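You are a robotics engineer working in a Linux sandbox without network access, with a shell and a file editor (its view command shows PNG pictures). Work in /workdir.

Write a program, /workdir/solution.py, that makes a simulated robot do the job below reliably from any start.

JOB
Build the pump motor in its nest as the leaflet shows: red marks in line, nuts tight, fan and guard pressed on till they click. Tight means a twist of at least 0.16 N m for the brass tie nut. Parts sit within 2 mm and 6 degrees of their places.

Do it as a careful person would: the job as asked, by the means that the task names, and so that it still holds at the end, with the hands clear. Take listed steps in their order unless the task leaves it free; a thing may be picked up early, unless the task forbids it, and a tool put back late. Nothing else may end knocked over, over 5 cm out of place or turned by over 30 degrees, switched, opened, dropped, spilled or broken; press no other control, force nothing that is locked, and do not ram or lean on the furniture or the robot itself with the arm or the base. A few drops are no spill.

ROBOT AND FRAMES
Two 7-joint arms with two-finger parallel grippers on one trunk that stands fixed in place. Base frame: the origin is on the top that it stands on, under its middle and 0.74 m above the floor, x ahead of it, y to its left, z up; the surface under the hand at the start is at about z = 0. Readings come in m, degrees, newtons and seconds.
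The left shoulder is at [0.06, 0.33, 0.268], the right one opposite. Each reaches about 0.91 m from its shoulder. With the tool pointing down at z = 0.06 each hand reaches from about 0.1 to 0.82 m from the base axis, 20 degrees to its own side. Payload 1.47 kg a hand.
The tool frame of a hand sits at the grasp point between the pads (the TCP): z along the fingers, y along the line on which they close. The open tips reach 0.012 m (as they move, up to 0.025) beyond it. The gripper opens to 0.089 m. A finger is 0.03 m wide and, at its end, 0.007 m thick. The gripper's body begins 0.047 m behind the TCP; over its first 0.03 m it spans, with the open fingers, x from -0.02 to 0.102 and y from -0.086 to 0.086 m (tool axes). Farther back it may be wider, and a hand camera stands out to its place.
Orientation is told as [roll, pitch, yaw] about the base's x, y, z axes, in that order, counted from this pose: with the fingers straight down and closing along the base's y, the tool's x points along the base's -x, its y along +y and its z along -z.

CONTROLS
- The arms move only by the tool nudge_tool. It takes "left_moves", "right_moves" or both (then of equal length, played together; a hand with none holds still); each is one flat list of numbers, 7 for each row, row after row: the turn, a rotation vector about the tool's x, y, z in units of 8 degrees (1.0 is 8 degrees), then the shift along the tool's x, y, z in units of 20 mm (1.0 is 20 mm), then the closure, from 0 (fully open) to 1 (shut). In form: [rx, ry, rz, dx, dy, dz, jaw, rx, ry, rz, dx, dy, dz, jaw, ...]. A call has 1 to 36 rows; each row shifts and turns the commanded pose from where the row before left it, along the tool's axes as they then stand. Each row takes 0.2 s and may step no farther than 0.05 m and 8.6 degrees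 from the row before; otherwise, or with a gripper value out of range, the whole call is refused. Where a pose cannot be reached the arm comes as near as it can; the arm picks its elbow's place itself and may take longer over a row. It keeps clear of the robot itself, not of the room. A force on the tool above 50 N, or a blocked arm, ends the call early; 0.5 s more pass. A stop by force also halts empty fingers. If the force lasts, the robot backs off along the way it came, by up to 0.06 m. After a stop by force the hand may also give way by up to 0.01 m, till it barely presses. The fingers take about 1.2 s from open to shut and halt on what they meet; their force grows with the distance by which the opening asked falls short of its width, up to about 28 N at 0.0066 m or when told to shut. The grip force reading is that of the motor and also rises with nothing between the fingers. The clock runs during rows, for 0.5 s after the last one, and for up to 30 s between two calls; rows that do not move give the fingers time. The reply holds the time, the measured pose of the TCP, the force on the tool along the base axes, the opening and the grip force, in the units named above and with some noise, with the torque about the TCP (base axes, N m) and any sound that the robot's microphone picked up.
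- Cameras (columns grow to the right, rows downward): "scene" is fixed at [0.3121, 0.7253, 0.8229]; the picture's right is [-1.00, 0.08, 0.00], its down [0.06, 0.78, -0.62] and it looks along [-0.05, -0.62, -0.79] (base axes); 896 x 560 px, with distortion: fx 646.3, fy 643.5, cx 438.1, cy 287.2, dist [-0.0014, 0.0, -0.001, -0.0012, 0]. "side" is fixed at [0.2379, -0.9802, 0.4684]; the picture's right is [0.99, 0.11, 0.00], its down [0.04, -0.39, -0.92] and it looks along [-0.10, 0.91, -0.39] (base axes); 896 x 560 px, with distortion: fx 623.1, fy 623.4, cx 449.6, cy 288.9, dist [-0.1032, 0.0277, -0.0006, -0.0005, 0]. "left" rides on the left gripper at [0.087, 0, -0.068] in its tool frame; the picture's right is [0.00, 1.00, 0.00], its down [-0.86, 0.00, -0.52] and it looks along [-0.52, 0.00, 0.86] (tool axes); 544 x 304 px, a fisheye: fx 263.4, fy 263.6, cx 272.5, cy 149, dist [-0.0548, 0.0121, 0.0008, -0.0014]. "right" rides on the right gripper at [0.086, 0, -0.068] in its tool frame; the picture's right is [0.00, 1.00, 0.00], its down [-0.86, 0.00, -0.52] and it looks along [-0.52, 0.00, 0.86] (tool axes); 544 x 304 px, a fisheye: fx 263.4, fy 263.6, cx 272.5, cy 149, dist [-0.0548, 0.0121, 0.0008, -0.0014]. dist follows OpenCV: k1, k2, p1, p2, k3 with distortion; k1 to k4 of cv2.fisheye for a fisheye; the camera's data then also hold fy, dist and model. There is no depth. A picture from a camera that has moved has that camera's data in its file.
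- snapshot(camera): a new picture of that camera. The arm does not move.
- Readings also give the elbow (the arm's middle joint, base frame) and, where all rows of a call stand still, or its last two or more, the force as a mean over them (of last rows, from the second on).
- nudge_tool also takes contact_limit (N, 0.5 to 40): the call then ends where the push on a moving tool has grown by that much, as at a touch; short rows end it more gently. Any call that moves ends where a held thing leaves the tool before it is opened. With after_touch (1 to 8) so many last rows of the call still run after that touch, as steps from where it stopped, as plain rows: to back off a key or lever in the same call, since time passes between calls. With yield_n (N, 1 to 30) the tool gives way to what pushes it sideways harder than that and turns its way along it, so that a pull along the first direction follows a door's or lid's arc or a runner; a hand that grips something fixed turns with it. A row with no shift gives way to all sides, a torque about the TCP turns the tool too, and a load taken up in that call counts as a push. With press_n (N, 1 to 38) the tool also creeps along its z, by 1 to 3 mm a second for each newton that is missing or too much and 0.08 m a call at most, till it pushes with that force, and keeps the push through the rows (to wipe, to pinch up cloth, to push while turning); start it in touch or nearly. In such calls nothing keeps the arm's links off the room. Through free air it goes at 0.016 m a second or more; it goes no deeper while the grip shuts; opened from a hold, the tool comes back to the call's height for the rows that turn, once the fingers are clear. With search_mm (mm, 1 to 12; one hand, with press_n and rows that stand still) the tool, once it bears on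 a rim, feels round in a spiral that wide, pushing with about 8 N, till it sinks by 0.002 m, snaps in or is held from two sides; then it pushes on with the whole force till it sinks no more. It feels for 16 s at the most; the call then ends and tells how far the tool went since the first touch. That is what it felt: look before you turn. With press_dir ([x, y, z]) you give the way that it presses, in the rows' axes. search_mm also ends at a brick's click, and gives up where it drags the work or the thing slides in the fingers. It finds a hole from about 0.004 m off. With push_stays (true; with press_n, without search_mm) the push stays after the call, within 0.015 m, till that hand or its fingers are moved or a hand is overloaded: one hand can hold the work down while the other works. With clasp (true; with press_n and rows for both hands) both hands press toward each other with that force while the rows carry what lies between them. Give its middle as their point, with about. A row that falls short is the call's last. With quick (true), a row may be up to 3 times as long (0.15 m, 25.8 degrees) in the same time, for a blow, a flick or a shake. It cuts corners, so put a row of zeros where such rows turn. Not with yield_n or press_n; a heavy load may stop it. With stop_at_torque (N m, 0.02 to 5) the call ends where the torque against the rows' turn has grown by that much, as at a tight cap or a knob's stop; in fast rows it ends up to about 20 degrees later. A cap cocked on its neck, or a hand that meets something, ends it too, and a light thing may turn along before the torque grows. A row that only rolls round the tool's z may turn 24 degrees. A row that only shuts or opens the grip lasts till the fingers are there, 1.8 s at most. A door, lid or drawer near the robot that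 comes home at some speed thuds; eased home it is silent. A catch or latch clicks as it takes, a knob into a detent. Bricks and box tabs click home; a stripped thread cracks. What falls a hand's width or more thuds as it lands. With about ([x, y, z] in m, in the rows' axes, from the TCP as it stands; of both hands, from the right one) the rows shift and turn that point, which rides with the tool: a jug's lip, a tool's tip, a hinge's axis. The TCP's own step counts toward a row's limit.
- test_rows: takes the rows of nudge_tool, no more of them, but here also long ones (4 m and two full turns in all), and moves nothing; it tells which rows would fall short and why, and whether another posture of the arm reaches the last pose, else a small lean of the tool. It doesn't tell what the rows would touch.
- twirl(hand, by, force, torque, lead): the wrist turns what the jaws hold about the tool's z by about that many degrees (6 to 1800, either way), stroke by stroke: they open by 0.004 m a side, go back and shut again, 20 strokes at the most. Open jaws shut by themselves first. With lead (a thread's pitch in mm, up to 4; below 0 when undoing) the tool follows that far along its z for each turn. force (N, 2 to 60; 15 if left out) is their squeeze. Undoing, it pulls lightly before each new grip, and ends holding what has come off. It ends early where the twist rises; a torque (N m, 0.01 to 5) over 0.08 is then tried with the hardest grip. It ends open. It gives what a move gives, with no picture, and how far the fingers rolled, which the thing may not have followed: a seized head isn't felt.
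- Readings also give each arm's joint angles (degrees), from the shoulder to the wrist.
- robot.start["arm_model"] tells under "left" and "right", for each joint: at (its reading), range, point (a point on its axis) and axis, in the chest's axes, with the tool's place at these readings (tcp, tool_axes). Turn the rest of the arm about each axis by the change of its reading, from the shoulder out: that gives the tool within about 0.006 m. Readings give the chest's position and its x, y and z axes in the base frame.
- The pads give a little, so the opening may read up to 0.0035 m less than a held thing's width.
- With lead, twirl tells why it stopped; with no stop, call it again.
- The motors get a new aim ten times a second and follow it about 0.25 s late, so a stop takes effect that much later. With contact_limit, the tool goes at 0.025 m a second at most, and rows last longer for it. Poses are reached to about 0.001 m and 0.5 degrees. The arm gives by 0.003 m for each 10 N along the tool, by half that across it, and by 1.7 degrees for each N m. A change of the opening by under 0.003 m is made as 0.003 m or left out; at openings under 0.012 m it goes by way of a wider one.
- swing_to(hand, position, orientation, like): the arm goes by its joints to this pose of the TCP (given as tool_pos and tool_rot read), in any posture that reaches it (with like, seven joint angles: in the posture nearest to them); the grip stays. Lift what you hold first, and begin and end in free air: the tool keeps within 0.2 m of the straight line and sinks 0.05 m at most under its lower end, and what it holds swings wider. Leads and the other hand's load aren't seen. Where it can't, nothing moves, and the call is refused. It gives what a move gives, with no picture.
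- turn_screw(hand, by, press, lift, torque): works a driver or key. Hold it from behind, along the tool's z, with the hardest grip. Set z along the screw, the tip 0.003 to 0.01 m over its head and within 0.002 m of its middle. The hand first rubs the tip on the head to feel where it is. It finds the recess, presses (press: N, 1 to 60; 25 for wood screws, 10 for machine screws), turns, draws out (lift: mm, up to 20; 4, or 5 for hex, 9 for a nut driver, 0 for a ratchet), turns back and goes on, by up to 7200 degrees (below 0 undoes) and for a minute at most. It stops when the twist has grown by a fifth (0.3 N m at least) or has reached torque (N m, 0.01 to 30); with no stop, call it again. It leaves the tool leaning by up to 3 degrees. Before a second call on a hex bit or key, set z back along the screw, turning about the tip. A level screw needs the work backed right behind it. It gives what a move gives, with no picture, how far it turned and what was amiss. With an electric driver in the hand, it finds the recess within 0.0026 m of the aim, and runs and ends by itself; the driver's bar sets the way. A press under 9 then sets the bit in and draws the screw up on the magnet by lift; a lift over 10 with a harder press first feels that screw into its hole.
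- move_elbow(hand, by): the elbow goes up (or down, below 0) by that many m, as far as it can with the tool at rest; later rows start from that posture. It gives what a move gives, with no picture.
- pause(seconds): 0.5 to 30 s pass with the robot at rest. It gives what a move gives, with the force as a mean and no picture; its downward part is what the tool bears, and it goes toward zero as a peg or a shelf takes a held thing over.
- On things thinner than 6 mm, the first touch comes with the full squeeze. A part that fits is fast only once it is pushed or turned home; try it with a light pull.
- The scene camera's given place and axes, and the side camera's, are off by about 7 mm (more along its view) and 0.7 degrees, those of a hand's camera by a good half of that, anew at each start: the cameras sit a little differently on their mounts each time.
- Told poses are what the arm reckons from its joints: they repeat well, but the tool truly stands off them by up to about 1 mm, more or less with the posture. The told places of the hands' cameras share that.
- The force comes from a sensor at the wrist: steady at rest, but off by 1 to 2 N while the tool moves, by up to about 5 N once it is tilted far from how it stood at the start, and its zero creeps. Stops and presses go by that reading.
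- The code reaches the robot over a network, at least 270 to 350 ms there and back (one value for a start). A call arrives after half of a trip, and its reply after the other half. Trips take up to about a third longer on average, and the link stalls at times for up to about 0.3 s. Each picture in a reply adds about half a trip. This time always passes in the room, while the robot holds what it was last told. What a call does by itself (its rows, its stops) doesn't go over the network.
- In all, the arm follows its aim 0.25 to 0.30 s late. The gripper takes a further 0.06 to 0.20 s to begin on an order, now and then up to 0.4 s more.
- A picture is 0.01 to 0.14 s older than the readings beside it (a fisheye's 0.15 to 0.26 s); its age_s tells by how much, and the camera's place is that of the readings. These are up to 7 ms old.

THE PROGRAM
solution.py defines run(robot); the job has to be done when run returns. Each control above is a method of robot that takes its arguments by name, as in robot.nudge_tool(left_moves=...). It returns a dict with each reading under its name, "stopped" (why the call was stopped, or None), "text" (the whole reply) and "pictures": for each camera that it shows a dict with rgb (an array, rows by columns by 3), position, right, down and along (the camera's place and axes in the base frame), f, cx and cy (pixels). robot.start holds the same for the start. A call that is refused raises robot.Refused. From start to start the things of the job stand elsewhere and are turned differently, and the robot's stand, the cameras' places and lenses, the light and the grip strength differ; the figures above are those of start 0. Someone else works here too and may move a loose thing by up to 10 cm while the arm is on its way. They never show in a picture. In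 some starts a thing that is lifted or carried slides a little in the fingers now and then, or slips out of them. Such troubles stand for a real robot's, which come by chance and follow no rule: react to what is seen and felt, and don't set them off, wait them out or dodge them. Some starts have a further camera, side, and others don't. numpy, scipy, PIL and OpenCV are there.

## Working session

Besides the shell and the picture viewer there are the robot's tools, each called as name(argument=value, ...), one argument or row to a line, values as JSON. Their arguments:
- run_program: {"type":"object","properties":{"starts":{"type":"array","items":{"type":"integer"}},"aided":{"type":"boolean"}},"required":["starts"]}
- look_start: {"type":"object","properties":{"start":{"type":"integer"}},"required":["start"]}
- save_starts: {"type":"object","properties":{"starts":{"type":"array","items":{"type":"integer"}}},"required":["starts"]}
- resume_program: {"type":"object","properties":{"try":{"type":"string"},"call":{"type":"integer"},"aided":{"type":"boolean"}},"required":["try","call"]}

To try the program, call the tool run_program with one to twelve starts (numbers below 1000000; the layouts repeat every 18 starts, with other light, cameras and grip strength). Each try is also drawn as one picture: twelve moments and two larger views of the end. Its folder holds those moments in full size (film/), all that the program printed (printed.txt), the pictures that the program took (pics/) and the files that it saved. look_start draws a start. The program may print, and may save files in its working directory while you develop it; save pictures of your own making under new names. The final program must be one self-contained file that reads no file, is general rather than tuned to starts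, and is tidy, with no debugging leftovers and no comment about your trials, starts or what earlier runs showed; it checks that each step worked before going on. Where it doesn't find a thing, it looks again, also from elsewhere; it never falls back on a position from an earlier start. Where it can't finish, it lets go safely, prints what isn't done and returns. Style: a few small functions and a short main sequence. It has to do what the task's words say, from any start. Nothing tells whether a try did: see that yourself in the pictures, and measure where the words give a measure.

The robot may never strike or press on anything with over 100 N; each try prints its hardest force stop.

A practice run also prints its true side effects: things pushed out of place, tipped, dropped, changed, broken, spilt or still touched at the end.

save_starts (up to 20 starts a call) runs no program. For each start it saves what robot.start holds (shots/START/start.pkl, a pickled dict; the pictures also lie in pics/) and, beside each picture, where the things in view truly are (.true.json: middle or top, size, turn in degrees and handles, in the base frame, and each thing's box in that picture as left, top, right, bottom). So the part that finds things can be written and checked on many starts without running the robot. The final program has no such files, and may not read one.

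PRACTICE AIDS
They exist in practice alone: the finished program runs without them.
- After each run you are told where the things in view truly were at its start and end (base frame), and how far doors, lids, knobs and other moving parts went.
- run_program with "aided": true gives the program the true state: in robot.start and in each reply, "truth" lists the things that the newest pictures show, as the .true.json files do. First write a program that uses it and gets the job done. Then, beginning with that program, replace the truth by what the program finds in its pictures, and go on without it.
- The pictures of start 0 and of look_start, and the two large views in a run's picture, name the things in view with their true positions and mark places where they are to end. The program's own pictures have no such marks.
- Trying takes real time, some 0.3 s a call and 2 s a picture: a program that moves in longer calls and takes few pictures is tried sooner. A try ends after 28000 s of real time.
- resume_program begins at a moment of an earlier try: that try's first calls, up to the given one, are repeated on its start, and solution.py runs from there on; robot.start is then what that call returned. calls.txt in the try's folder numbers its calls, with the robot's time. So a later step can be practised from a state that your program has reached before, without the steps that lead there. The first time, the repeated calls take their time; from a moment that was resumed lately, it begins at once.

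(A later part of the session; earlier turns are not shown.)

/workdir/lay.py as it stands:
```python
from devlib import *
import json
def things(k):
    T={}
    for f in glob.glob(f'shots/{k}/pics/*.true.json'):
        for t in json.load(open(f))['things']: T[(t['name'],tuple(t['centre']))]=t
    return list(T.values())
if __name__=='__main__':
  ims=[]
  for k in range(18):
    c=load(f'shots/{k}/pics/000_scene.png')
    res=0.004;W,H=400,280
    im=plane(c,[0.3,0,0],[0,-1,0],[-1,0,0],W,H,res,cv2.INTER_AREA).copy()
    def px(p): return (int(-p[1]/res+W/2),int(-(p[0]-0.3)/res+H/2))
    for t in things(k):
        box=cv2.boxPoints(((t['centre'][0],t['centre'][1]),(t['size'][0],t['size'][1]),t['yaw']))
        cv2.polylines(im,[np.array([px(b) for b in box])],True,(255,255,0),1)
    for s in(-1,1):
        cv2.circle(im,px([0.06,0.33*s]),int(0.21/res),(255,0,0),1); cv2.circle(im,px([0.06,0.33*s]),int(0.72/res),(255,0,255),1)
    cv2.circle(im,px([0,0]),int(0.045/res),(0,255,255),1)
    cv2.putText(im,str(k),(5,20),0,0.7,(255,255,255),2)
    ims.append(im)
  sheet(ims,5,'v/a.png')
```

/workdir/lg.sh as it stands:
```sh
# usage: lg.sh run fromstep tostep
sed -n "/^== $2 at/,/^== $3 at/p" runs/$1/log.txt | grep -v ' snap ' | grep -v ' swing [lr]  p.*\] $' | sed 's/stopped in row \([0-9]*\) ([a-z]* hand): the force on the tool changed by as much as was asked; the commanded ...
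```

```bash
cd /workdir; sh lg.sh 012_start17 8 15 | grep -A12 'foot' | grep -v '^--' | grep -v '^top\|^pre\|^both\|^held' | grep 'foot\|TRUE\|TOUCH\|press\|==\|tips' | cut -c1-330; tail -1 runs/012_start17/log.txt; grep TRUE runs/012_start17/log.txt | tail -1;  grep TRUE runs/012_start6/log.txt | tail -1
```

```text
   foot [-0.39  0.06 52.41] [-0.35  0.2  -0.06] M [0.03, -0.04, -0.01]
   foot [-0.1   0.22 42.21] [-0.22  0.01  0.14] M [0.03, -0.04, -0.01]
433 917.4 nudge r contact=4 p[255.2 -59.1 105.0] r[0.1 0.0 -119.9] F[-0.4 -0.5 -0.6] g25.6  TOUCH 29
   foot [0.1  0.02 2.11] [-0.22  0.01  0.14] M [0.04, -0.05, -0.01]
   foot [0.1  0.02 2.21] [-0.22  0.01  0.14] M [0.01, -0.07, -0.01]
TRUE nut -1.2,-43.9 z79 y43 t0; nut 0.1,44.1 z79 y-69 t0
440 927.8 nudge r press_n=22 p[256.4 -58.0 105.1] r[0.0 0.1 -119.9] F[-5.2 -5.78 18.46] g12.7  
tips z 0.079840562678341
TRUE nut -1.2,-43.9 z78 y43 t0; nut 0.1,44.1 z79 y-69 t0
TRUE nut -1.2,-43.9 z79 y43 t0; nut 0.1,44.1 z79 y-69 t0
   foot [ 0.13  0.07 43.78] [0.1  0.02 0.15] M [0.03, -0.04, 0.0]
   foot [-0.11 -0.26 34.48] [-0.44  0.08  0.15] M [0.01, -0.06, -0.01]
498 1020.5 nudge r contact=4 p[255.4 -55.8 115.0] r[-0.1 0.0 14.5] F[-0.4 -0.2 0.0] g19.2  TOUCH 30
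   foot [-0.29  0.22 -2.11] [ 0.03 -0.1   0.15] M [-0.02, -0.05, -0.01]
   foot [-0.29  0.32 -2.11] [ 0.03 -0.1   0.15] M [-0.02, -0.04, -0.01]
TRUE nut -1.2,-43.9 z79 y43 t0; nut 0.1,44.1 z79 y-69 t0
TRUE nut -1.2,-43.9 z79 y43 t0; nut 0.1,44.1 z79 y-69 t0
== 10 at call 504
   foot [-0.22 -0.15 12.55] [-0.08  0.26 -0.08] M [-0.03, -0.06, -0.01]
529 1069.4 nudge r contact=4 p[255.8 -55.5 115.9] r[-0.2 -0.1 -120.0] F[0.32 -1.88 4.34] g31.6  TOUCH 16
   foot [-0.55  0.39 -1.96] [-0.4   0.1   0.02] M [0.0, -0.05, -0.01]
   foot [-0.55  0.39 -1.96] [-0.4   0.1   0.02] M [-0.02, -0.08, -0.01]
TRUE nut -1.2,-43.9 z79 y43 t0; nut 0.1,44.1 z79 y-69 t0
TRUE nut -1.2,-43.9 z79 y43 t0; nut 0.1,44.1 z79 y-69 t0
== 11 at call 535
   foot [-1.1   0.68 13.88] [ 0.2 -0.  -0.2] M [-0.05, -0.06, -0.01]
592 1158.0 nudge r contact=4 p[256.0 -57.0 114.7] r[0.2 0.1 -90.3] F[-0.5 0.0 0.4] g39.2  TOUCH 16
   foot [-0.05  1.07 -1.62] [ 0.4  0.1 -0.2] M [-0.04, -0.09, -0.01]
   foot [-0.15  1.17 -1.62] [ 0.4  0.1 -0.2] M [-0.06, -0.09, -0.01]
TRUE nut -1.2,-43.9 z79 y43 t0; nut 0.1,44.1 z79 y-69 t0
TRUE nut -1.2,-43.9 z79 y43 t0; nut 0.1,44.1 z79 y-69 t0
== 12 at call 598
   foot [-0.39 -0.15 27.89] [ 0.07 -0.27 -0.12] M [0.02, -0.05, 0.0]
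   foot [-0.37 -0.49 18.49] [-0.41 -0.11 -0.13] M [-0.01, -0.05, -0.01]
623 1207.0 nudge r contact=4 p[255.0 -59.2 123.9] r[0.0 0.3 -118.9] F[-0.1 -0.2 0.4] g21.1  TOUCH 20
   foot [-0.75 -0.01 -2.11] [0.15 0.26 0.38] M [-0.01, -0.02, -0.01]
   foot [-0.75 -0.01 -2.11] [0.15 0.26 0.38] M [0.0, -0.04, 0.0]
TRUE nut -1.2,-43.9 z79 y43 t0; nut 0.1,44.1 z79 y-69 t0
TRUE nut -1.2,-43.9 z79 y43 t0; nut 0.1,44.1 z79 y-69 t0
== 13 at call 629
   foot [-0.08 -0.31 17.95] [-0.21  0.35 -0.01] M [-0.07, 0.16, 0.0]
657 1263.6 nudge l contact=4 p[254.7 -58.5 133.5] r[0.0 0.3 120.1] F[1.1 0.8 0.4] g48.9  TOUCH 19
   foot [-0.34  0.23 -1.14] [ 0.1  -0.17 -0.01] M [-0.06, 0.16, 0.01]
   foot [-0.34  0.23 -1.14] [ 0.1  -0.17 -0.01] M [-0.06, 0.15, 0.0]
659 1268.3 nudge l press_n=26 p[256.9 -62.8 117.1] r[0.0 1.1 120.2] F[-0.12 4.22 17.87] g47.2  heard: snap
   foot [  4.28   2.63 -17.53] [ 0.5  -0.86  0.09] M [0.05, 0.16, -0.02]
TRUE nut 0.1,44.1 z79 y-69 t0; fan 2.0,1.1 z106 y-76 t1
TRUE nut 0.1,44.1 z79 y-69 t0; fan 1.0,1.1 z106 y-76 t1
== 14 at call 664
   foot [-0.18  0.76  9.66] [ 0.11 -0.18 -0.07] M [-0.07, 0.16, 0.0]
689 1313.6 nudge l contact=4 p[254.9 -59.7 156.0] r[-0.2 0.1 149.3] F[1.94 1.92 2.87] g23.7  TOUCH 14
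   foot [-0.83 -0.5  -1.54] [ 0.29 -0.28 -0.07] M [-0.03, 0.14, 0.0]
   foot [-0.78 -0.5  -1.54] [ 0.15 -0.32  0.03] M [-0.05, 0.16, 0.01]
691 1318.3 nudge l press_n=26 p[256.3 -62.5 154.6] r[0.1 0.6 149.4] F[-2.26 7.08 22.64] g23.7  heard: snap
   foot [ 2.69  1.31 -2.94] [ 0.57 -0.79  0.03] M [0.13, 0.19, 0.01]
TRUE fan 2.0,1.1 z106 y-75 t1; guar 3.0,1.1 z73 y-179 t1
TRUE fan 1.0,1.1 z106 y-75 t0; guar 1.0,1.1 z74 y-179 t0
== 15 at call 696
== 15 at call 696
TRUE shie -0.0,0.1 z10 y180 t0; bear 1.0,1.1 z72 y-52 t0; bear -0.0,0.1 z21 y-126 t0; stat 1.0,1.1 z18 y-33 t0; roto -0.0,1.1 z17 y32 t0; spac -0.0,0.1 z56 y32 t0; cran -8.0,1.2 z51 y-0 t0; ecce 5.0,1.1 z80 y-1 t0; bear -2.0,1.1 z88 y-56 t0; rod -21.0,1.2 z75 y-0 t0; coll 1.0,1.1 z96 y134 t0; nut -0.2,-43.9 z79 y44 t0; nut 0.1,44.1 z79 y-68 t0; fan 1.0,1.1 z106 y-75 t0; guar 1.0,1.1 z74 y-179 t0
TRUE shie 1.0,1.1 z10 y-178 t0; bear 1.0,1.1 z72 y47 t0; bear -0.0,0.1 z21 y180 t0; stat 1.0,1.1 z18 y-141 t0; roto 1.0,1.1 z17 y-35 t1; spac 1.0,1.1 z56 y143 t1; cran -8.0,1.0 z51 y2 t0; ecce 5.0,1.1 z80 y4 t0; bear -2.0,1.1 z88 y-44 t0; rod -21.0,0.9 z75 y1 t0; coll 1.0,1.1 z96 y-4 t0; nut -0.5,45.1 z78 y-140 t0; fan 1.0,1.1 z106 y-13 t1; guar 1.0,1.1 z74 y-88 t0
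```

```bash
cd /workdir; ls; ls src runs; wc -l src/*.py solution.py dev.py
```

```text
__pycache__
build.sh
dev.py
devfit.py
devlib.py
ds.py
fake.py
lay.py
lg.sh
mkcal.py
nests.pkl
pics
prog.py
runs
shots
show.py
solution.py
src
start0
t_avg.py
t_cal.py
t_dims.py
t_lay.py
t_nest.py
t_rod.py
t_set.py
t_show.py
t_show2.py
t_sz.py
t_top.py
v
xl.py
runs:
002_start2
003_start0
004_start0
004_start9
005_start0
006_start12
006_start14
006_start15
006_start7
006_start8
006_start9
007_start17
007_start6
007_start7
007_start8
008_start6
009_start0
009_start1
010_start18
010_start20
010_start22
010_start25
010_start29
010_start31
010_start32
010_start33
010_start34
011_start17
011_start9
012_start1
012_start17
012_start6

src:
p0_head.py
p1_view.py
p2_fit.py
p3_parts.py
p4_arm.py
p5_cell.py
p6_see.py
p7_skills.py
   73 src/p0_head.py
   98 src/p1_view.py
  118 src/p2_fit.py
  137 src/p3_parts.py
  176 src/p4_arm.py
  183 src/p5_cell.py
   41 src/p6_see.py
  103 src/p7_skills.py
  113 solution.py
   44 dev.py
 1086 total
```

```bash
cd /workdir; cat src/p0_head.py src/p1_view.py src/p2_fit.py
```

```text
"""Builds the pump motor in its nest, part by part, as the leaflet shows."""
import functools
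import itertools
from dataclasses import dataclass, field

import cv2
import numpy as np
from numpy.linalg import inv, norm
from scipy.spatial.transform import Rotation

MM = 0.001
UP = np.array([0.0, 0.0, 1.0])


class Trouble(Exception):
    """A step that could not be done."""


# ---------------------------------------------------------------- geometry

def turn(axis, degrees):
    """The rotation by so many degrees about a unit axis."""
    return cv2.Rodrigues(np.radians(degrees) * np.asarray(axis, float))[0]


def wrap(degrees, period=360.0):
    return (degrees + period / 2) % period - period / 2


def direction(degrees):
    return np.array([np.cos(np.radians(degrees)), np.sin(np.radians(degrees)), 0.0])


def bearing(vector):
    return float(np.degrees(np.arctan2(vector[1], vector[0])))


def apart(a, b):
    """The distance of two points as seen from above."""
    return float(np.hypot(a[0] - b[0], a[1] - b[1]))


def frame(position=(0, 0, 0), axes=np.eye(3)):
    pose = np.eye(4)
    pose[:3, :3], pose[:3, 3] = axes, position
    return pose


def upright(position, yaw=0.0):
    return frame(position, turn(UP, yaw))


def shifted(pose, shift):
    return frame(pose[:3, 3] + shift, pose[:3, :3])


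def carry(pose, points):
    """Points of a frame, told in the frame that the pose is given in."""
    return np.asarray(points, float) @ pose[:3, :3].T + pose[:3, 3]


def yaw_of(pose):
    return bearing(pose[:3, 0])


def tilt_of(pose):
    return float(np.degrees(np.arccos(np.clip(pose[2, 2], -1, 1))))


def tool_pose(position, heading, pitch=0.0):
    """Fingers down, the camera toward the heading, the fingers pitched toward the camera."""
    return frame(position, turn(UP, heading) @ turn([0, 1, 0], -pitch) @ np.diag([1.0, -1.0, -1.0]))


# ---------------------------------------------------------------- pictures

def told_place(picture):
    axes = np.array([picture["right"], picture["down"], picture["along"]], float).T
    return frame(picture["position"], Rotation.from_matrix(axes).as_matrix())


class View:
    """A picture with its lens and place, and the arm that took it."""

    def __init__(self, picture, arm=None):
        self.picture, self.arm = picture, arm
        self.rgb = np.asarray(picture["rgb"], np.float32)
        self.pose = arm.pose @ arm.mount if arm else told_place(picture)
        self.usable = np.zeros(self.rgb.shape[:2], np.float32)
        self.usable[2:-2, 2:-2] = 1
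        smooth = cv2.GaussianBlur(self.rgb, (0, 0), 0.6)
        self.slopes = [cv2.Scharr(smooth, -1, *order) / 32 for order in ((1, 0), (0, 1))]
        if arm:
            self.tool = arm.pose
            rows, columns = np.indices(self.usable.shape)
            self.usable[np.hypot(columns - picture["cx"], rows - picture["cy"]) > picture["f"]] = 0
            for corners in finger_boxes(arm.gap):
                outline = cv2.convexHull(self.pixels(carry(self.tool, corners)).astype(np.int32))
                cv2.fillConvexPoly(self.usable, outline, 0)
                cv2.polylines(self.usable, [outline], True, 0, 5)

    @property
    def eye(self):
        return self.pose[:3, 3]

    def green(self):
        """About 1 on the bench's green, about 0 on grey things."""
        red = redness(cv2.GaussianBlur(self.rgb, (0, 0), 0.8))
        return red / np.median(red[red <= max(-0.06, red.min())])

    def pixels(self, points, pose=None):
        pose = self.pose if pose is None else pose
        x, y, z = np.moveaxis((points - pose[:3, 3]) @ pose[:3, :3], -1, 0)
        lens, k = self.picture, self.picture["dist"]
        off = np.hypot(x, y) + 1e-12
        angle = np.arctan2(off, z)
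        if lens["model"] == "fisheye":
            t = np.minimum(angle, 1.5)
            scale = t * np.polyval([*k[3::-1], 1], t * t) / off
            x, y = x * scale, y * scale
        else:
            scale = np.tan(np.minimum(angle, 0.85)) / off
            x, y = x * scale, y * scale
            r2 = x * x + y * y
            gain = 1 + r2 * (k[0] + r2 * (k[1] + r2 * k[4]))
            x, y = (x * gain + 2 * k[2] * x * y + k[3] * (r2 + 2 * x * x),
                    y * gain + 2 * k[3] * x * y + k[2] * (r2 + 2 * y * y))
        return np.stack([lens["f"] * x + lens["cx"], lens["fy"] * y + lens["cy"]], -1)


def sample(image, pixels, how=cv2.INTER_LINEAR):
    """The image's values at pixel places of any shape; zero outside it."""
    flat = pixels.reshape(-1, 2).astype(np.float32)
    padded = np.concatenate([flat, np.zeros((-len(flat) % 256, 2), np.float32)]).reshape(-1, 256, 2)
    values = cv2.remap(image, padded, None, how).reshape(-1, *image.shape[2:])
    return values[:len(flat)].reshape(*pixels.shape[:-1], *image.shape[2:])


def grid(middle, half, step):
    """Points of a level square, indexed by x and then y."""
    steps = np.arange(-round(half / step), round(half / step) + 1) * step
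    x, y = np.meshgrid(steps, steps, indexing="ij")
    return np.asarray(middle) + np.stack([x, y, 0 * x], -1)


def redness(rgb):
    """Above zero on the orange nest, below it on the green bench."""
    return (rgb[..., 0] - rgb[..., 1]) / (rgb[..., 0] + rgb[..., 1] + 20)


def spot_nest(views):
    """The nest's rough pose, with x toward the wall, or None."""
    step = 5 * MM
    points = grid([0.3, 0, 8 * MM], 0.55, step)
    layers = []
    for view in views:
        pixels = view.pixels(points)
        layers.append(np.clip(sample(redness(view.rgb) * view.usable, pixels) / 0.1, -1, 1))
    best = (0.0, None)
    for yaw in range(-88, 90, 4):
        x, y, _ = np.moveaxis(np.abs(grid([0, 0, 0], 0.11, step) @ turn(UP, yaw)), -1, 0)
        beyond = np.maximum(x - 65 * MM, y - 52 * MM)
        inside, around = (beyond < 0) & (np.hypot(x, y) > 40 * MM), (beyond > 0) & (beyond < 18 * MM)
        kernel = (inside / inside.sum() - around / around.sum()).astype(np.float32) / 2
        score = sum(np.maximum(cv2.filter2D(layer, -1, kernel), 0) ** 3 for layer in layers)
        peak = np.unravel_index(score.argmax(), score.shape)
        if score[peak] > best[0]:
            best = (score[peak], upright(points[peak] * [1, 1, 0], yaw))
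    return best


# ---------------------------------------------------------------- fitting outlines to pictures

# An outline is rows of: x, y, z of a point on a level edge, and x, y of the way across that edge.

def rim(radius, z, middle=(0, 0), span=(0, 360)):
    """A round edge; sizes in mm."""
    count = int(np.ceil((span[1] - span[0]) / 360 * np.clip(3 * radius, 12, 60)))
    out = np.array([direction(span[0] + (span[1] - span[0]) * (i + 0.5) / count)[:2] for i in range(count)])
    return np.column_stack([(middle + radius * out) * MM, np.full(count, z * MM), out])


def edge(start, end, z):
    """A straight edge; sizes in mm."""
    run = np.subtract(end, start)
    count = int(np.ceil(np.hypot(*run) / 2.5))
    points = start + run * (np.arange(count)[:, None] + 0.5) / count
    return np.column_stack([points * MM, np.full(count, z * MM), np.tile([run[1], -run[0]] / np.hypot(*run), (count, 1))])


def mirrored(*outlines, signs=((1, 1), (1, -1))):
    outline = np.concatenate(outlines)
    return np.concatenate([outline * [x, y, 1, x, y] for x, y in signs])


ALL_ROUND = ((1, 1), (1, -1), (-1, 1), (-1, -1))


def edge_strength(view, pixels, normals):
    """How sharply the colour changes along the normals."""
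    across = sum(sample(slope, pixels) * normals[..., i:i + 1] for i, slope in enumerate(view.slopes))
    return np.sqrt(np.mean(across ** 2, -1)) * (sample(view.usable, pixels) > 0.99)


def project_outline(view, camera, pose, outline):
    """The pixels of an outline's points and the picture's directions across it."""
    points = carry(pose, outline[:, :3])
    tangents = np.cross(UP, np.c_[outline[:, 3:], 0 * outline[:, 0]]) @ pose[:3, :3].T
    pixels = view.pixels(points, camera)
    along = view.pixels(points + 0.2 * MM * tangents, camera) - pixels
    return pixels, along[:, ::-1] * [1, -1] / (norm(along, axis=1, keepdims=True) + 1e-9)


def nearest_edges(view, pixels, normals, reach):
    """How far along its normal each pixel is from a strong edge, and how much that edge counts."""
    steps = np.arange(-np.ceil(2 * reach) - 1, np.ceil(2 * reach) + 2) / 2
    strength = edge_strength(view, pixels[:, None] + steps[:, None] * normals[:, None], normals[:, None])
    before, here, after = strength[:, :-2], strength[:, 1:-1], strength[:, 2:]
    peaks = (here >= before) & (here > after) & (before > 0) & (after > 0)
    worth = peaks * here ** 2 / (here ** 2 + 16) * np.exp(-(steps[1:-1] / reach) ** 2)
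    best = np.arange(len(pixels)), worth.argmax(1)
    between = (after - before)[best] / (2 * np.maximum((2 * here - before - after)[best], 1e-6))
    return steps[1:-1][best[1]] + np.clip(between, -1, 1) / 2, worth[best]


def fit_outline(views, outline, placing, spreads, reaches):
    """The values that lay an outline best on the edges in the views, and the share of it that lies on one.

    placing(values, view) gives the camera's and the part's pose; spreads tell how far from zero the values may be."""
    spreads = np.array(spreads, float)
    values = np.zeros(len(spreads))
    for reach in reaches:
        normal, pull, support, seen = np.diag(0.25 / spreads ** 2), -0.25 * values / spreads ** 2, 0, 0
        for view in views:
            pixels, normals = project_outline(view, *placing(values, view), outline)
            misses, weights = nearest_edges(view, pixels, normals, reach)
            slopes = []
            for nudge in np.diag(spreads * 0.01):
                camera, pose = placing(values + nudge, view)
                slopes.append(np.sum((view.pixels(carry(pose, outline[:, :3]), camera) - pixels) * normals, 1))
            slopes = np.array(slopes) / (spreads[:, None] * 0.01)
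            support += np.sum(weights * (np.abs(misses) < 0.8))
            seen += np.sum(sample(view.usable, pixels))
            weights /= 1 + (2.5 * misses / reach) ** 2
            normal, pull = normal + slopes * weights @ slopes.T, pull + slopes @ (weights * misses)
        values = values + np.linalg.solve(normal, pull)
    return values, support / max(seen, len(outline) / 2)


def small_motion(values):
    """A pose from a shift (m) and a rotation vector (degrees)."""
    return frame(values[:3], turn(values[3:6], 1))


def scan_outline(view, outline, pose, half, step, turns):
    """The pose near a given one, shifted and turned on the bench, at which most of an outline lies on edges."""
    shifts = grid([0, 0, 0], half, step).reshape(-1, 3)
    best = (-1.0, pose)
    for degrees in turns:
        turned = pose @ upright([0, 0, 0], degrees)
        _, normals = project_outline(view, view.pose, turned, outline)
        strength = edge_strength(view, view.pixels(carry(turned, outline[:, :3]) + shifts[:, None]), normals)
        scores = np.mean(strength / (strength + 5), 1)
        if scores.max() > best[0]:
            best = (scores.max(), shifted(turned, shifts[scores.argmax()]))
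    return best[1]


PLATE = mirrored(edge((67.35, 0), (67.35, 50), 10), edge((63, 54.55), (0, 54.55), 10), signs=ALL_ROUND)
NEST = np.concatenate([PLATE, mirrored(
    rim(40, 18, span=(27, 90)), rim(33.3, 18, span=(27, 90)), rim(31.5, 10, span=(27, 90)),
    rim(4.5, 11, middle=(58, 45)), signs=ALL_ROUND)])


def calibrate(views, nest):
    """From views of the nest: a hand camera's true place on the hand, the nest's pose, and the fit's worth."""
    mount = views[0].arm.mount
    found = [scan_outline(view, NEST, nest, 20 * MM, 2 * MM, range(-8, 9, 2)) for view in views]
    nest = upright(np.median([pose[:3, 3] for pose in found], 0), np.median([yaw_of(pose) for pose in found]))

    def placing(values, view):
        return view.tool @ mount @ small_motion(values), nest @ upright([*values[6:8], 0], values[8])

    for outline, reaches in ((PLATE, (14, 10, 8, 6, 4, 3)), (NEST, (3, 2, 1.5, 1, 1, 1))):
        values, worth = fit_outline(views, outline, placing, [5 * MM] * 3 + [0.6] * 3 + [5 * MM] * 2 + [2], reaches)
        mount, nest = mount @ small_motion(values), placing(values, views[0])[1]
    return mount, nest, worth
```

```bash
cd /workdir; cat src/p3_parts.py src/p4_arm.py
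```

```text
# ---------------------------------------------------------------- the parts and their places

@dataclass(eq=False)
class Kind:
    """A kind of part, in mm, in a frame at its foot: x toward the red marks, y along the studs."""
    name: str
    outline: np.ndarray
    solids: list            # upright cylinders that fill it out: x, y, radius, bottom, top
    width: float            # between the pads
    tips: float             # the height of the fingertips on it
    floor: float            # the least height of a leaning finger's corner
    middle: float = 0       # x of the point between the pads
    headings: tuple = tuple(range(0, 360, 15))
    period: int = 0         # the turn after which it looks the same; 0 if it is round
    rest: np.ndarray = field(default_factory=frame)     # how it lies on the bench

    @property
    def height(self):
        return max(solid[4] for solid in self.solids) * MM

    @property
    def radius(self):
        return max(np.hypot(x, y) + radius for x, y, radius, _, _ in self.solids) * MM

    def grasp(self, heading, pitch=0):
        """The tool's pose on the part. Leaning fingers take it near their lower corner."""
        height = self.floor + 7 * np.sin(np.radians(abs(pitch))) if pitch else self.tips
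        pads = tool_pose(np.array([self.middle, 0, height]) * MM, heading, pitch)
        return pads @ frame([8 * MM * np.sign(pitch), 0, -tip_reach(self.width * MM)])


def rims(z, *radii):
    return np.concatenate([rim(radius, z) for radius in radii])


def ring(name, radii, height, tips, floor=1.2):
    return Kind(name, rims(height, *radii), [(0, 0, radii[0], 0, height)], 2 * radii[0], tips, floor)


SHIELD = Kind(
    "end shield",
    np.concatenate([rims(22, 31, 28.8), rim(24.9, 18), rims(16, 16, 14), rim(6.8, 6),
                    mirrored(edge((11, 34), (11, 50), 10), edge((8, 53), (3, 53), 10), signs=ALL_ROUND)]),
    [(0, 0, 31, 0, 22)] + [(0, y, *size) for y in (-44, 44) for size in ((13, 0, 10), (3.5, 0, 77))],
    width=62, tips=11, floor=4, headings=(90, 270), period=180)
BEARING = ring("black-sealed bearing", (12.7, 10.4, 7.6, 5), 8, tips=4.3)
STATOR = Kind("stator", rim(27.9, 38.2), [(0, 0, 28, 8, 38), (0, 0, 25.5, 0, 46)], width=56, tips=20, floor=12)
ROTOR = Kind("rotor", rim(15.15, 39), [(0, 0, 16, 13, 39), (0, 0, 5, 0, 105)], width=10, tips=83, floor=78)
SPACER = ring("brass spacer", (7.85, 5.2), 15, tips=8, floor=2)
CRANKCASE = Kind(
    "crankcase",
    np.concatenate([rims(28, 28.7, 16, 14), rim(9, 21), mirrored(
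        rim(31.1, 28, span=(0, 65)), rim(31.1, 28, span=(112, 140)), rim(3.1, 28, middle=(0, 44)),
        edge((10, 33), (10, 50), 28), edge((7, 53), (-7, 53), 28), edge((-10, 50), (-10, 33), 28),
        edge((-49, 18), (-49, 9), 45), edge((-43.8, 9), (-43.8, 18), 45), edge((-44, 19.2), (-49, 19.2), 45))]),
    [(0, 0, 31, 0, 28), (0, 42, 13, 16, 28), (0, -42, 13, 16, 28), (-35, 13, 8, 17, 28), (-35, -13, 8, 17, 28)]
    + [(-46, y, 4.5, 17, 45) for y in (-15, -7.5, 0, 7.5, 15)],
    width=80, tips=17, floor=12, middle=-9, headings=(90, 270), period=360)
NUT = ring("brass tie nut", (10.3, 2.8), 14, tips=4, floor=2)
ECCENTRIC = Kind(
    "eccentric",
    np.concatenate([rim(10, 16, middle=(-3, 0)), rim(4.8, 16),
                    mirrored(rim(24, 8, span=(0, 62)), edge((8.8, 21.4), (-6, 13), 8))]),
    [(4, 0, 21, 0, 8), (-3, 0, 10, 0, 16)], width=20, tips=9.5, floor=9.2, middle=-3, period=360)
RED_BEARING = ring("red-sealed bearing", (15.75, 14, 12, 9.9), 8, tips=2.5)
ROD = Kind(
    "piston rod",
    np.concatenate([rim(19.2, 8, span=(-155, 155)), rim(16.7, 8), mirrored(
        edge((-22, 4.6), (-50, 4.6), 7), edge((-54.2, 0), (-54.2, 5), 20.7), edge((-59.6, 5), (-59.6, 0), 20.7))]),
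    [(0, 0, 19.5, 0, 8), (-27, 0, 7, 0, 8), (-41, 0, 7, 0, 8)] + [(-56, y, 6, -13, 21) for y in (-11, 0, 11)],
    width=39, tips=2.2, floor=2, headings=(0, 180), period=360, rest=frame(3.3 * MM * UP, turn([0, 1, 0], 9.6)))
COLLAR = ring("blue collar", (10.9, 5), 10, tips=2.5)
FAN = ring("fan", (24.4, 22.4, 10, 4.75), 14, tips=4, floor=2)
GUARD = Kind(
    "guard",
    np.concatenate([rims(54.4, 31.9, 25.2), rim(11.9, 66),
                    mirrored(edge((10.5, 8.4), (18.5, 16.4), 53), edge((16.4, 18.5), (8.4, 10.5), 53), signs=ALL_ROUND)]),
    [(0, 0, 32, 0, 54.4), (0, 0, 12, 0, 66)], width=24, tips=56, floor=55.7, period=90)


@dataclass(eq=False, frozen=True)
class Thing:
    """A part and where it stands."""
    kind: Kind
    pose: np.ndarray

    @property
    def position(self):
        return self.pose[:3, 3]

    def cylinders(self):
        solids = np.array(self.kind.solids, float) * MM
        feet = carry(self.pose, solids[:, :3] * [1, 1, 0])
        return np.column_stack([feet[:, :2], solids[:, 2], solids[:, 3:] + feet[:, 2:]])

    def balls(self):
        """Small balls along the rims of its cylinders."""
        points = [np.array([x, y, z]) + radius * direction(degrees) for x, y, radius, *ends in self.kind.solids
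                  for z in ends for degrees in range(0, 360, 45 if radius > 8 else 180)]
        return np.column_stack([carry(self.pose, np.array(points) * MM), np.full(len(points), 3 * MM)])


@dataclass(eq=False)
class Step:
    """A step of the leaflet. Places are in mm, in the frame of the motor on the bench."""
    kind: Kind
    place: tuple            # of the part's foot when it is home
    entry: float            # the height of its foot where it first meets the motor
    drop: float = 0         # how far short of home the fingers let it go
    headings: tuple = tuple(range(0, 360, 15))

    @property
    def seat(self):
        return upright(np.array(self.place) * MM)


ACROSS_STUDS = (90, 270)
STEPS = [
    Step(SHIELD, (0, 0, 10), 18, headings=ACROSS_STUDS),
    Step(BEARING, (0, 0, 21), 26, drop=1, headings=ACROSS_STUDS),
    Step(STATOR, (0, 0, 18), 32, headings=ACROSS_STUDS),
    Step(ROTOR, (0, 0, 17), 54),
    Step(SPACER, (0, 0, 56), 122, drop=2),
    Step(CRANKCASE, (0, 0, 51), 72),
    Step(NUT, (0, 44, 79), 87),
    Step(NUT, (0, -44, 79), 87),
    Step(BEARING, (0, 0, 74), 122, drop=1),
    Step(ECCENTRIC, (0, 0, 82), 122),
    Step(RED_BEARING, (-3, 0, 90), 98),
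    Step(ROD, (-3, 0, 90), 99),
    Step(COLLAR, (0, 0, 98), 122),
    Step(FAN, (0, 0, 108), 122),
    Step(GUARD, (0, 0, 76), 82),
]

# ---------------------------------------------------------------- hand and arm

WIDEST = 0.089
CAMERA = np.array([0.087, 0.0, -0.068])
TOLD_ZERO = np.diag([-1.0, 1.0, -1.0])


def tip_reach(gap):
    """How far the fingertips stand beyond the TCP at an opening; they swing on 57 mm links."""
    return 0.0253 - 0.057 + np.sqrt(0.057 ** 2 - (gap / 2 - 0.0085) ** 2)


def finger_boxes(gap):
    """The corners of boxes round the pads and the links behind them, in the tool frame."""
    tip, half = tip_reach(gap), gap / 2
    boxes = [((-15.5, 15.5), (0, 7.5), (-40, 0.5)), ((-10, 10), (0, 14), (-45, -9)), ((-10, 10), (0, 45), (-70, -42))]
    return [np.array([(x * MM, side * (half + y * MM), tip + z * MM) for x, y, z in itertools.product(*box)])
            for side in (1, -1) for box in boxes]


@functools.cache
def hand_balls(gap):
    """Balls (x, y, z, radius) that fill out the hand, in the tool frame."""
    finger = [(x, 3.5, z, 4) for x in (-11.5, -4, 4, 11.5) for z in (-4, -14, -28)]
    finger += [(0, 7, -16, 7), (0, 7, -30, 9), (0, 18, -48, 12), (0, 36, -66, 13)]
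    body = [(0, y, -70, 26) for y in (-27, 0, 27)] + [(0, y, -120, 37) for y in (-18, 18)]
    body += [(0, 0, -170, 42), (0, 0, -230, 48), (58, 0, -102, 12), (89, 0, -81, 20)]
    finger = np.array(finger) * MM + [0, gap / 2, tip_reach(gap), 0]
    return np.concatenate([finger, finger * [1, -1, 1, 1], np.array(body) * MM])


def moved_balls(pose, balls):
    return np.column_stack([carry(pose, balls[:, :3]), balls[:, 3]])


class Arm:
    """One arm: its readings, its kinematics and its plain moves."""

    def __init__(self, cell, name):
        self.cell, self.name = cell, name
        start = cell.robot.start
        model = start["arm_model"][name]
        chest = frame(start["chest position"], np.array(start["chest axes"]).T)
        self.at, self.limits = np.array(model["at"]), np.array(model["range"])
        self.points, self.axes = carry(chest, model["point"]), np.array(model["axis"]) @ chest[:3, :3].T
        self.tool = chest @ frame(model["tcp"], np.array(model["tool_axes"]).T)
        self.shoulder = self.points[0]
        self.side = np.sign(self.shoulder[1])
        self.asked_gap = WIDEST
        self.mount = inv(self.pose) @ told_place(start["pictures"][name])
        self.held = None
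        self.parked = self.gripping = False

    def read(self, what):
        return self.cell.reading[f"{self.name}_{what}"]

    @property
    def pose(self):
        turned = Rotation.from_euler("xyz", self.read("tool_rot"), degrees=True)
        return frame(self.read("tool_pos"), turned.as_matrix() @ TOLD_ZERO)

    @property
    def joints(self):
        return np.array(self.read("joint angles"))

    @property
    def gap(self):
        return self.read("finger_gap")

    @property
    def load(self):
        """The held part where it is now."""
        return Thing(self.held.kind, self.pose @ self.held.pose)

    def chain(self, joints):
        """The tool's pose, and each joint's point and axis, at these joint angles."""
        moved, points, axes = np.eye(4), [], []
        for point, axis, change in zip(self.points, self.axes, joints - self.at):
            points.append(carry(moved, point))
            axes.append(moved[:3, :3] @ axis)
            turned = turn(axis, change)
            moved = moved @ frame(point - turned @ point, turned)
        return moved @ self.tool, np.array(points), np.array(axes)

    def solve(self, pose, joints):
        """Joint angles for a pose, from a first guess whose third joint stays; or None."""
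        free = [0, 1, 3, 4, 5, 6]
        for _ in range(20):
            tool, points, axes = self.chain(joints)
            miss = np.r_[pose[:3, 3] - tool[:3, 3], 0.3 * cv2.Rodrigues(pose[:3, :3] @ tool[:3, :3].T)[0][:, 0]]
            if norm(miss) < 0.3 * MM:
                return wrap(joints - self.limits.mean(1)) + self.limits.mean(1)
            slopes = np.c_[np.cross(axes, tool[:3, 3] - points), 0.3 * axes][free]
            step = np.degrees(np.linalg.solve(slopes @ slopes.T + 1e-5 * np.eye(6), slopes @ miss))
            joints[free] += step * min(1.0, 25 / np.abs(step).max())
        return None

    def posture(self, pose):
        """Joint angles for a pose, well within their ranges and with the elbow high; or None."""
        if norm(carry(pose, [0, 0, -0.247]) - self.shoulder) > 0.71:
            return None
        toward, sense = bearing(pose[:3, 3] - self.shoulder), np.sign(self.axes[0, 2])
        roll = sense * wrap(toward - yaw_of(pose))
        for swivel in (0, 25, -25):
            joints = self.solve(pose, np.array([sense * toward - swivel, 0, swivel, 120, 0, 60, roll]))
            if joints is not None:
                spare = np.minimum(joints - self.limits[:, 0], self.limits[:, 1] - joints)
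                if np.all(spare > [5, 5, 5, 3, 85, 5, 10]) and joints[1] > -68 and joints[3] > 42:
                    return joints
        return None

    def balls(self, joints, load=None):
        """Balls that fill out the hand with its load, and balls for the links."""
        tool, points, _ = self.chain(joints)
        shoulder, elbow, wrist = points[1], points[3], points[5]
        links = [(*(a + t * (b - a)), 0.065) for a, b in ((shoulder, elbow), (elbow, wrist)) for t in (0.33, 0.66, 1)]
        load = load or self.held
        hand = np.concatenate([hand_balls(self.asked_gap), load.balls]) if load else hand_balls(self.asked_gap)
        return moved_balls(tool, hand), np.array(links)

    def cylinders(self, joints):
        """Cylinders for the room that this arm claims from the other."""
        x, y, z, radius = np.concatenate(self.balls(joints)).T
        return np.column_stack([x, y, radius + 0.04, z - radius - 0.04, z + radius + 0.04])[radius > 0.005]

    def swing(self, pose, joints):
        told = Rotation.from_matrix(pose[:3, :3] @ TOLD_ZERO).as_euler("xyz", degrees=True)
        self.parked = False
        return self.cell.call("swing_to", hand=self.name, position=pose[:3, 3].tolist(),
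                              orientation=told.tolist(), like=joints.tolist())

    def rows(self, pose, step=0.04):
        """Rows for a straight move from where the tool is."""
        start = self.pose
        shift = pose[:3, 3] - start[:3, 3]
        spin = np.degrees(cv2.Rodrigues(start[:3, :3].T @ pose[:3, :3])[0][:, 0])
        count = int(np.clip(np.ceil(norm(shift) / step), max(1, np.ceil(norm(spin) / 8)), 30))
        rows, axes = [], start[:3, :3]
        for _ in range(count):
            rows += [*(spin / count / 8), *(axes.T @ shift / count / 0.02), self.closure]
            axes = axes @ turn(spin / count, 1)
        return [float(value) for value in rows]

    @property
    def closure(self):
        return 1.0 if self.gripping else float(np.clip(1 - self.asked_gap / WIDEST, 0, 1))

    def still(self, count):
        return [0.0, 0.0, 0.0, 0.0, 0.0, 0.0, self.closure] * count

    def nudge(self, rows, **options):
        return self.cell.call("nudge_tool", **{f"{self.name}_moves": rows}, **options)

    def move(self, pose, step=0.04, rest=0, **options):
        return self.nudge(self.rows(pose, step) + self.still(rest), **options)

    def rise(self, height, step=0.04, **options):
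        return self.move(shifted(self.pose, height * UP), step, **options)

    def open_to(self, gap):
        self.asked_gap, self.gripping, self.held = min(gap, WIDEST), False, None
        return self.nudge(self.still(1))

    def grip(self):
        self.gripping = True
        self.nudge(self.still(2))
        self.asked_gap = self.gap

    def look(self, settled=False):
        """A picture from the hand's camera, once the arm has come to rest."""
        if not settled:
            self.nudge(self.still(1))
        picture = self.cell.robot.snapshot(camera=self.name)["pictures"][self.name]
        return View(picture, self)
```

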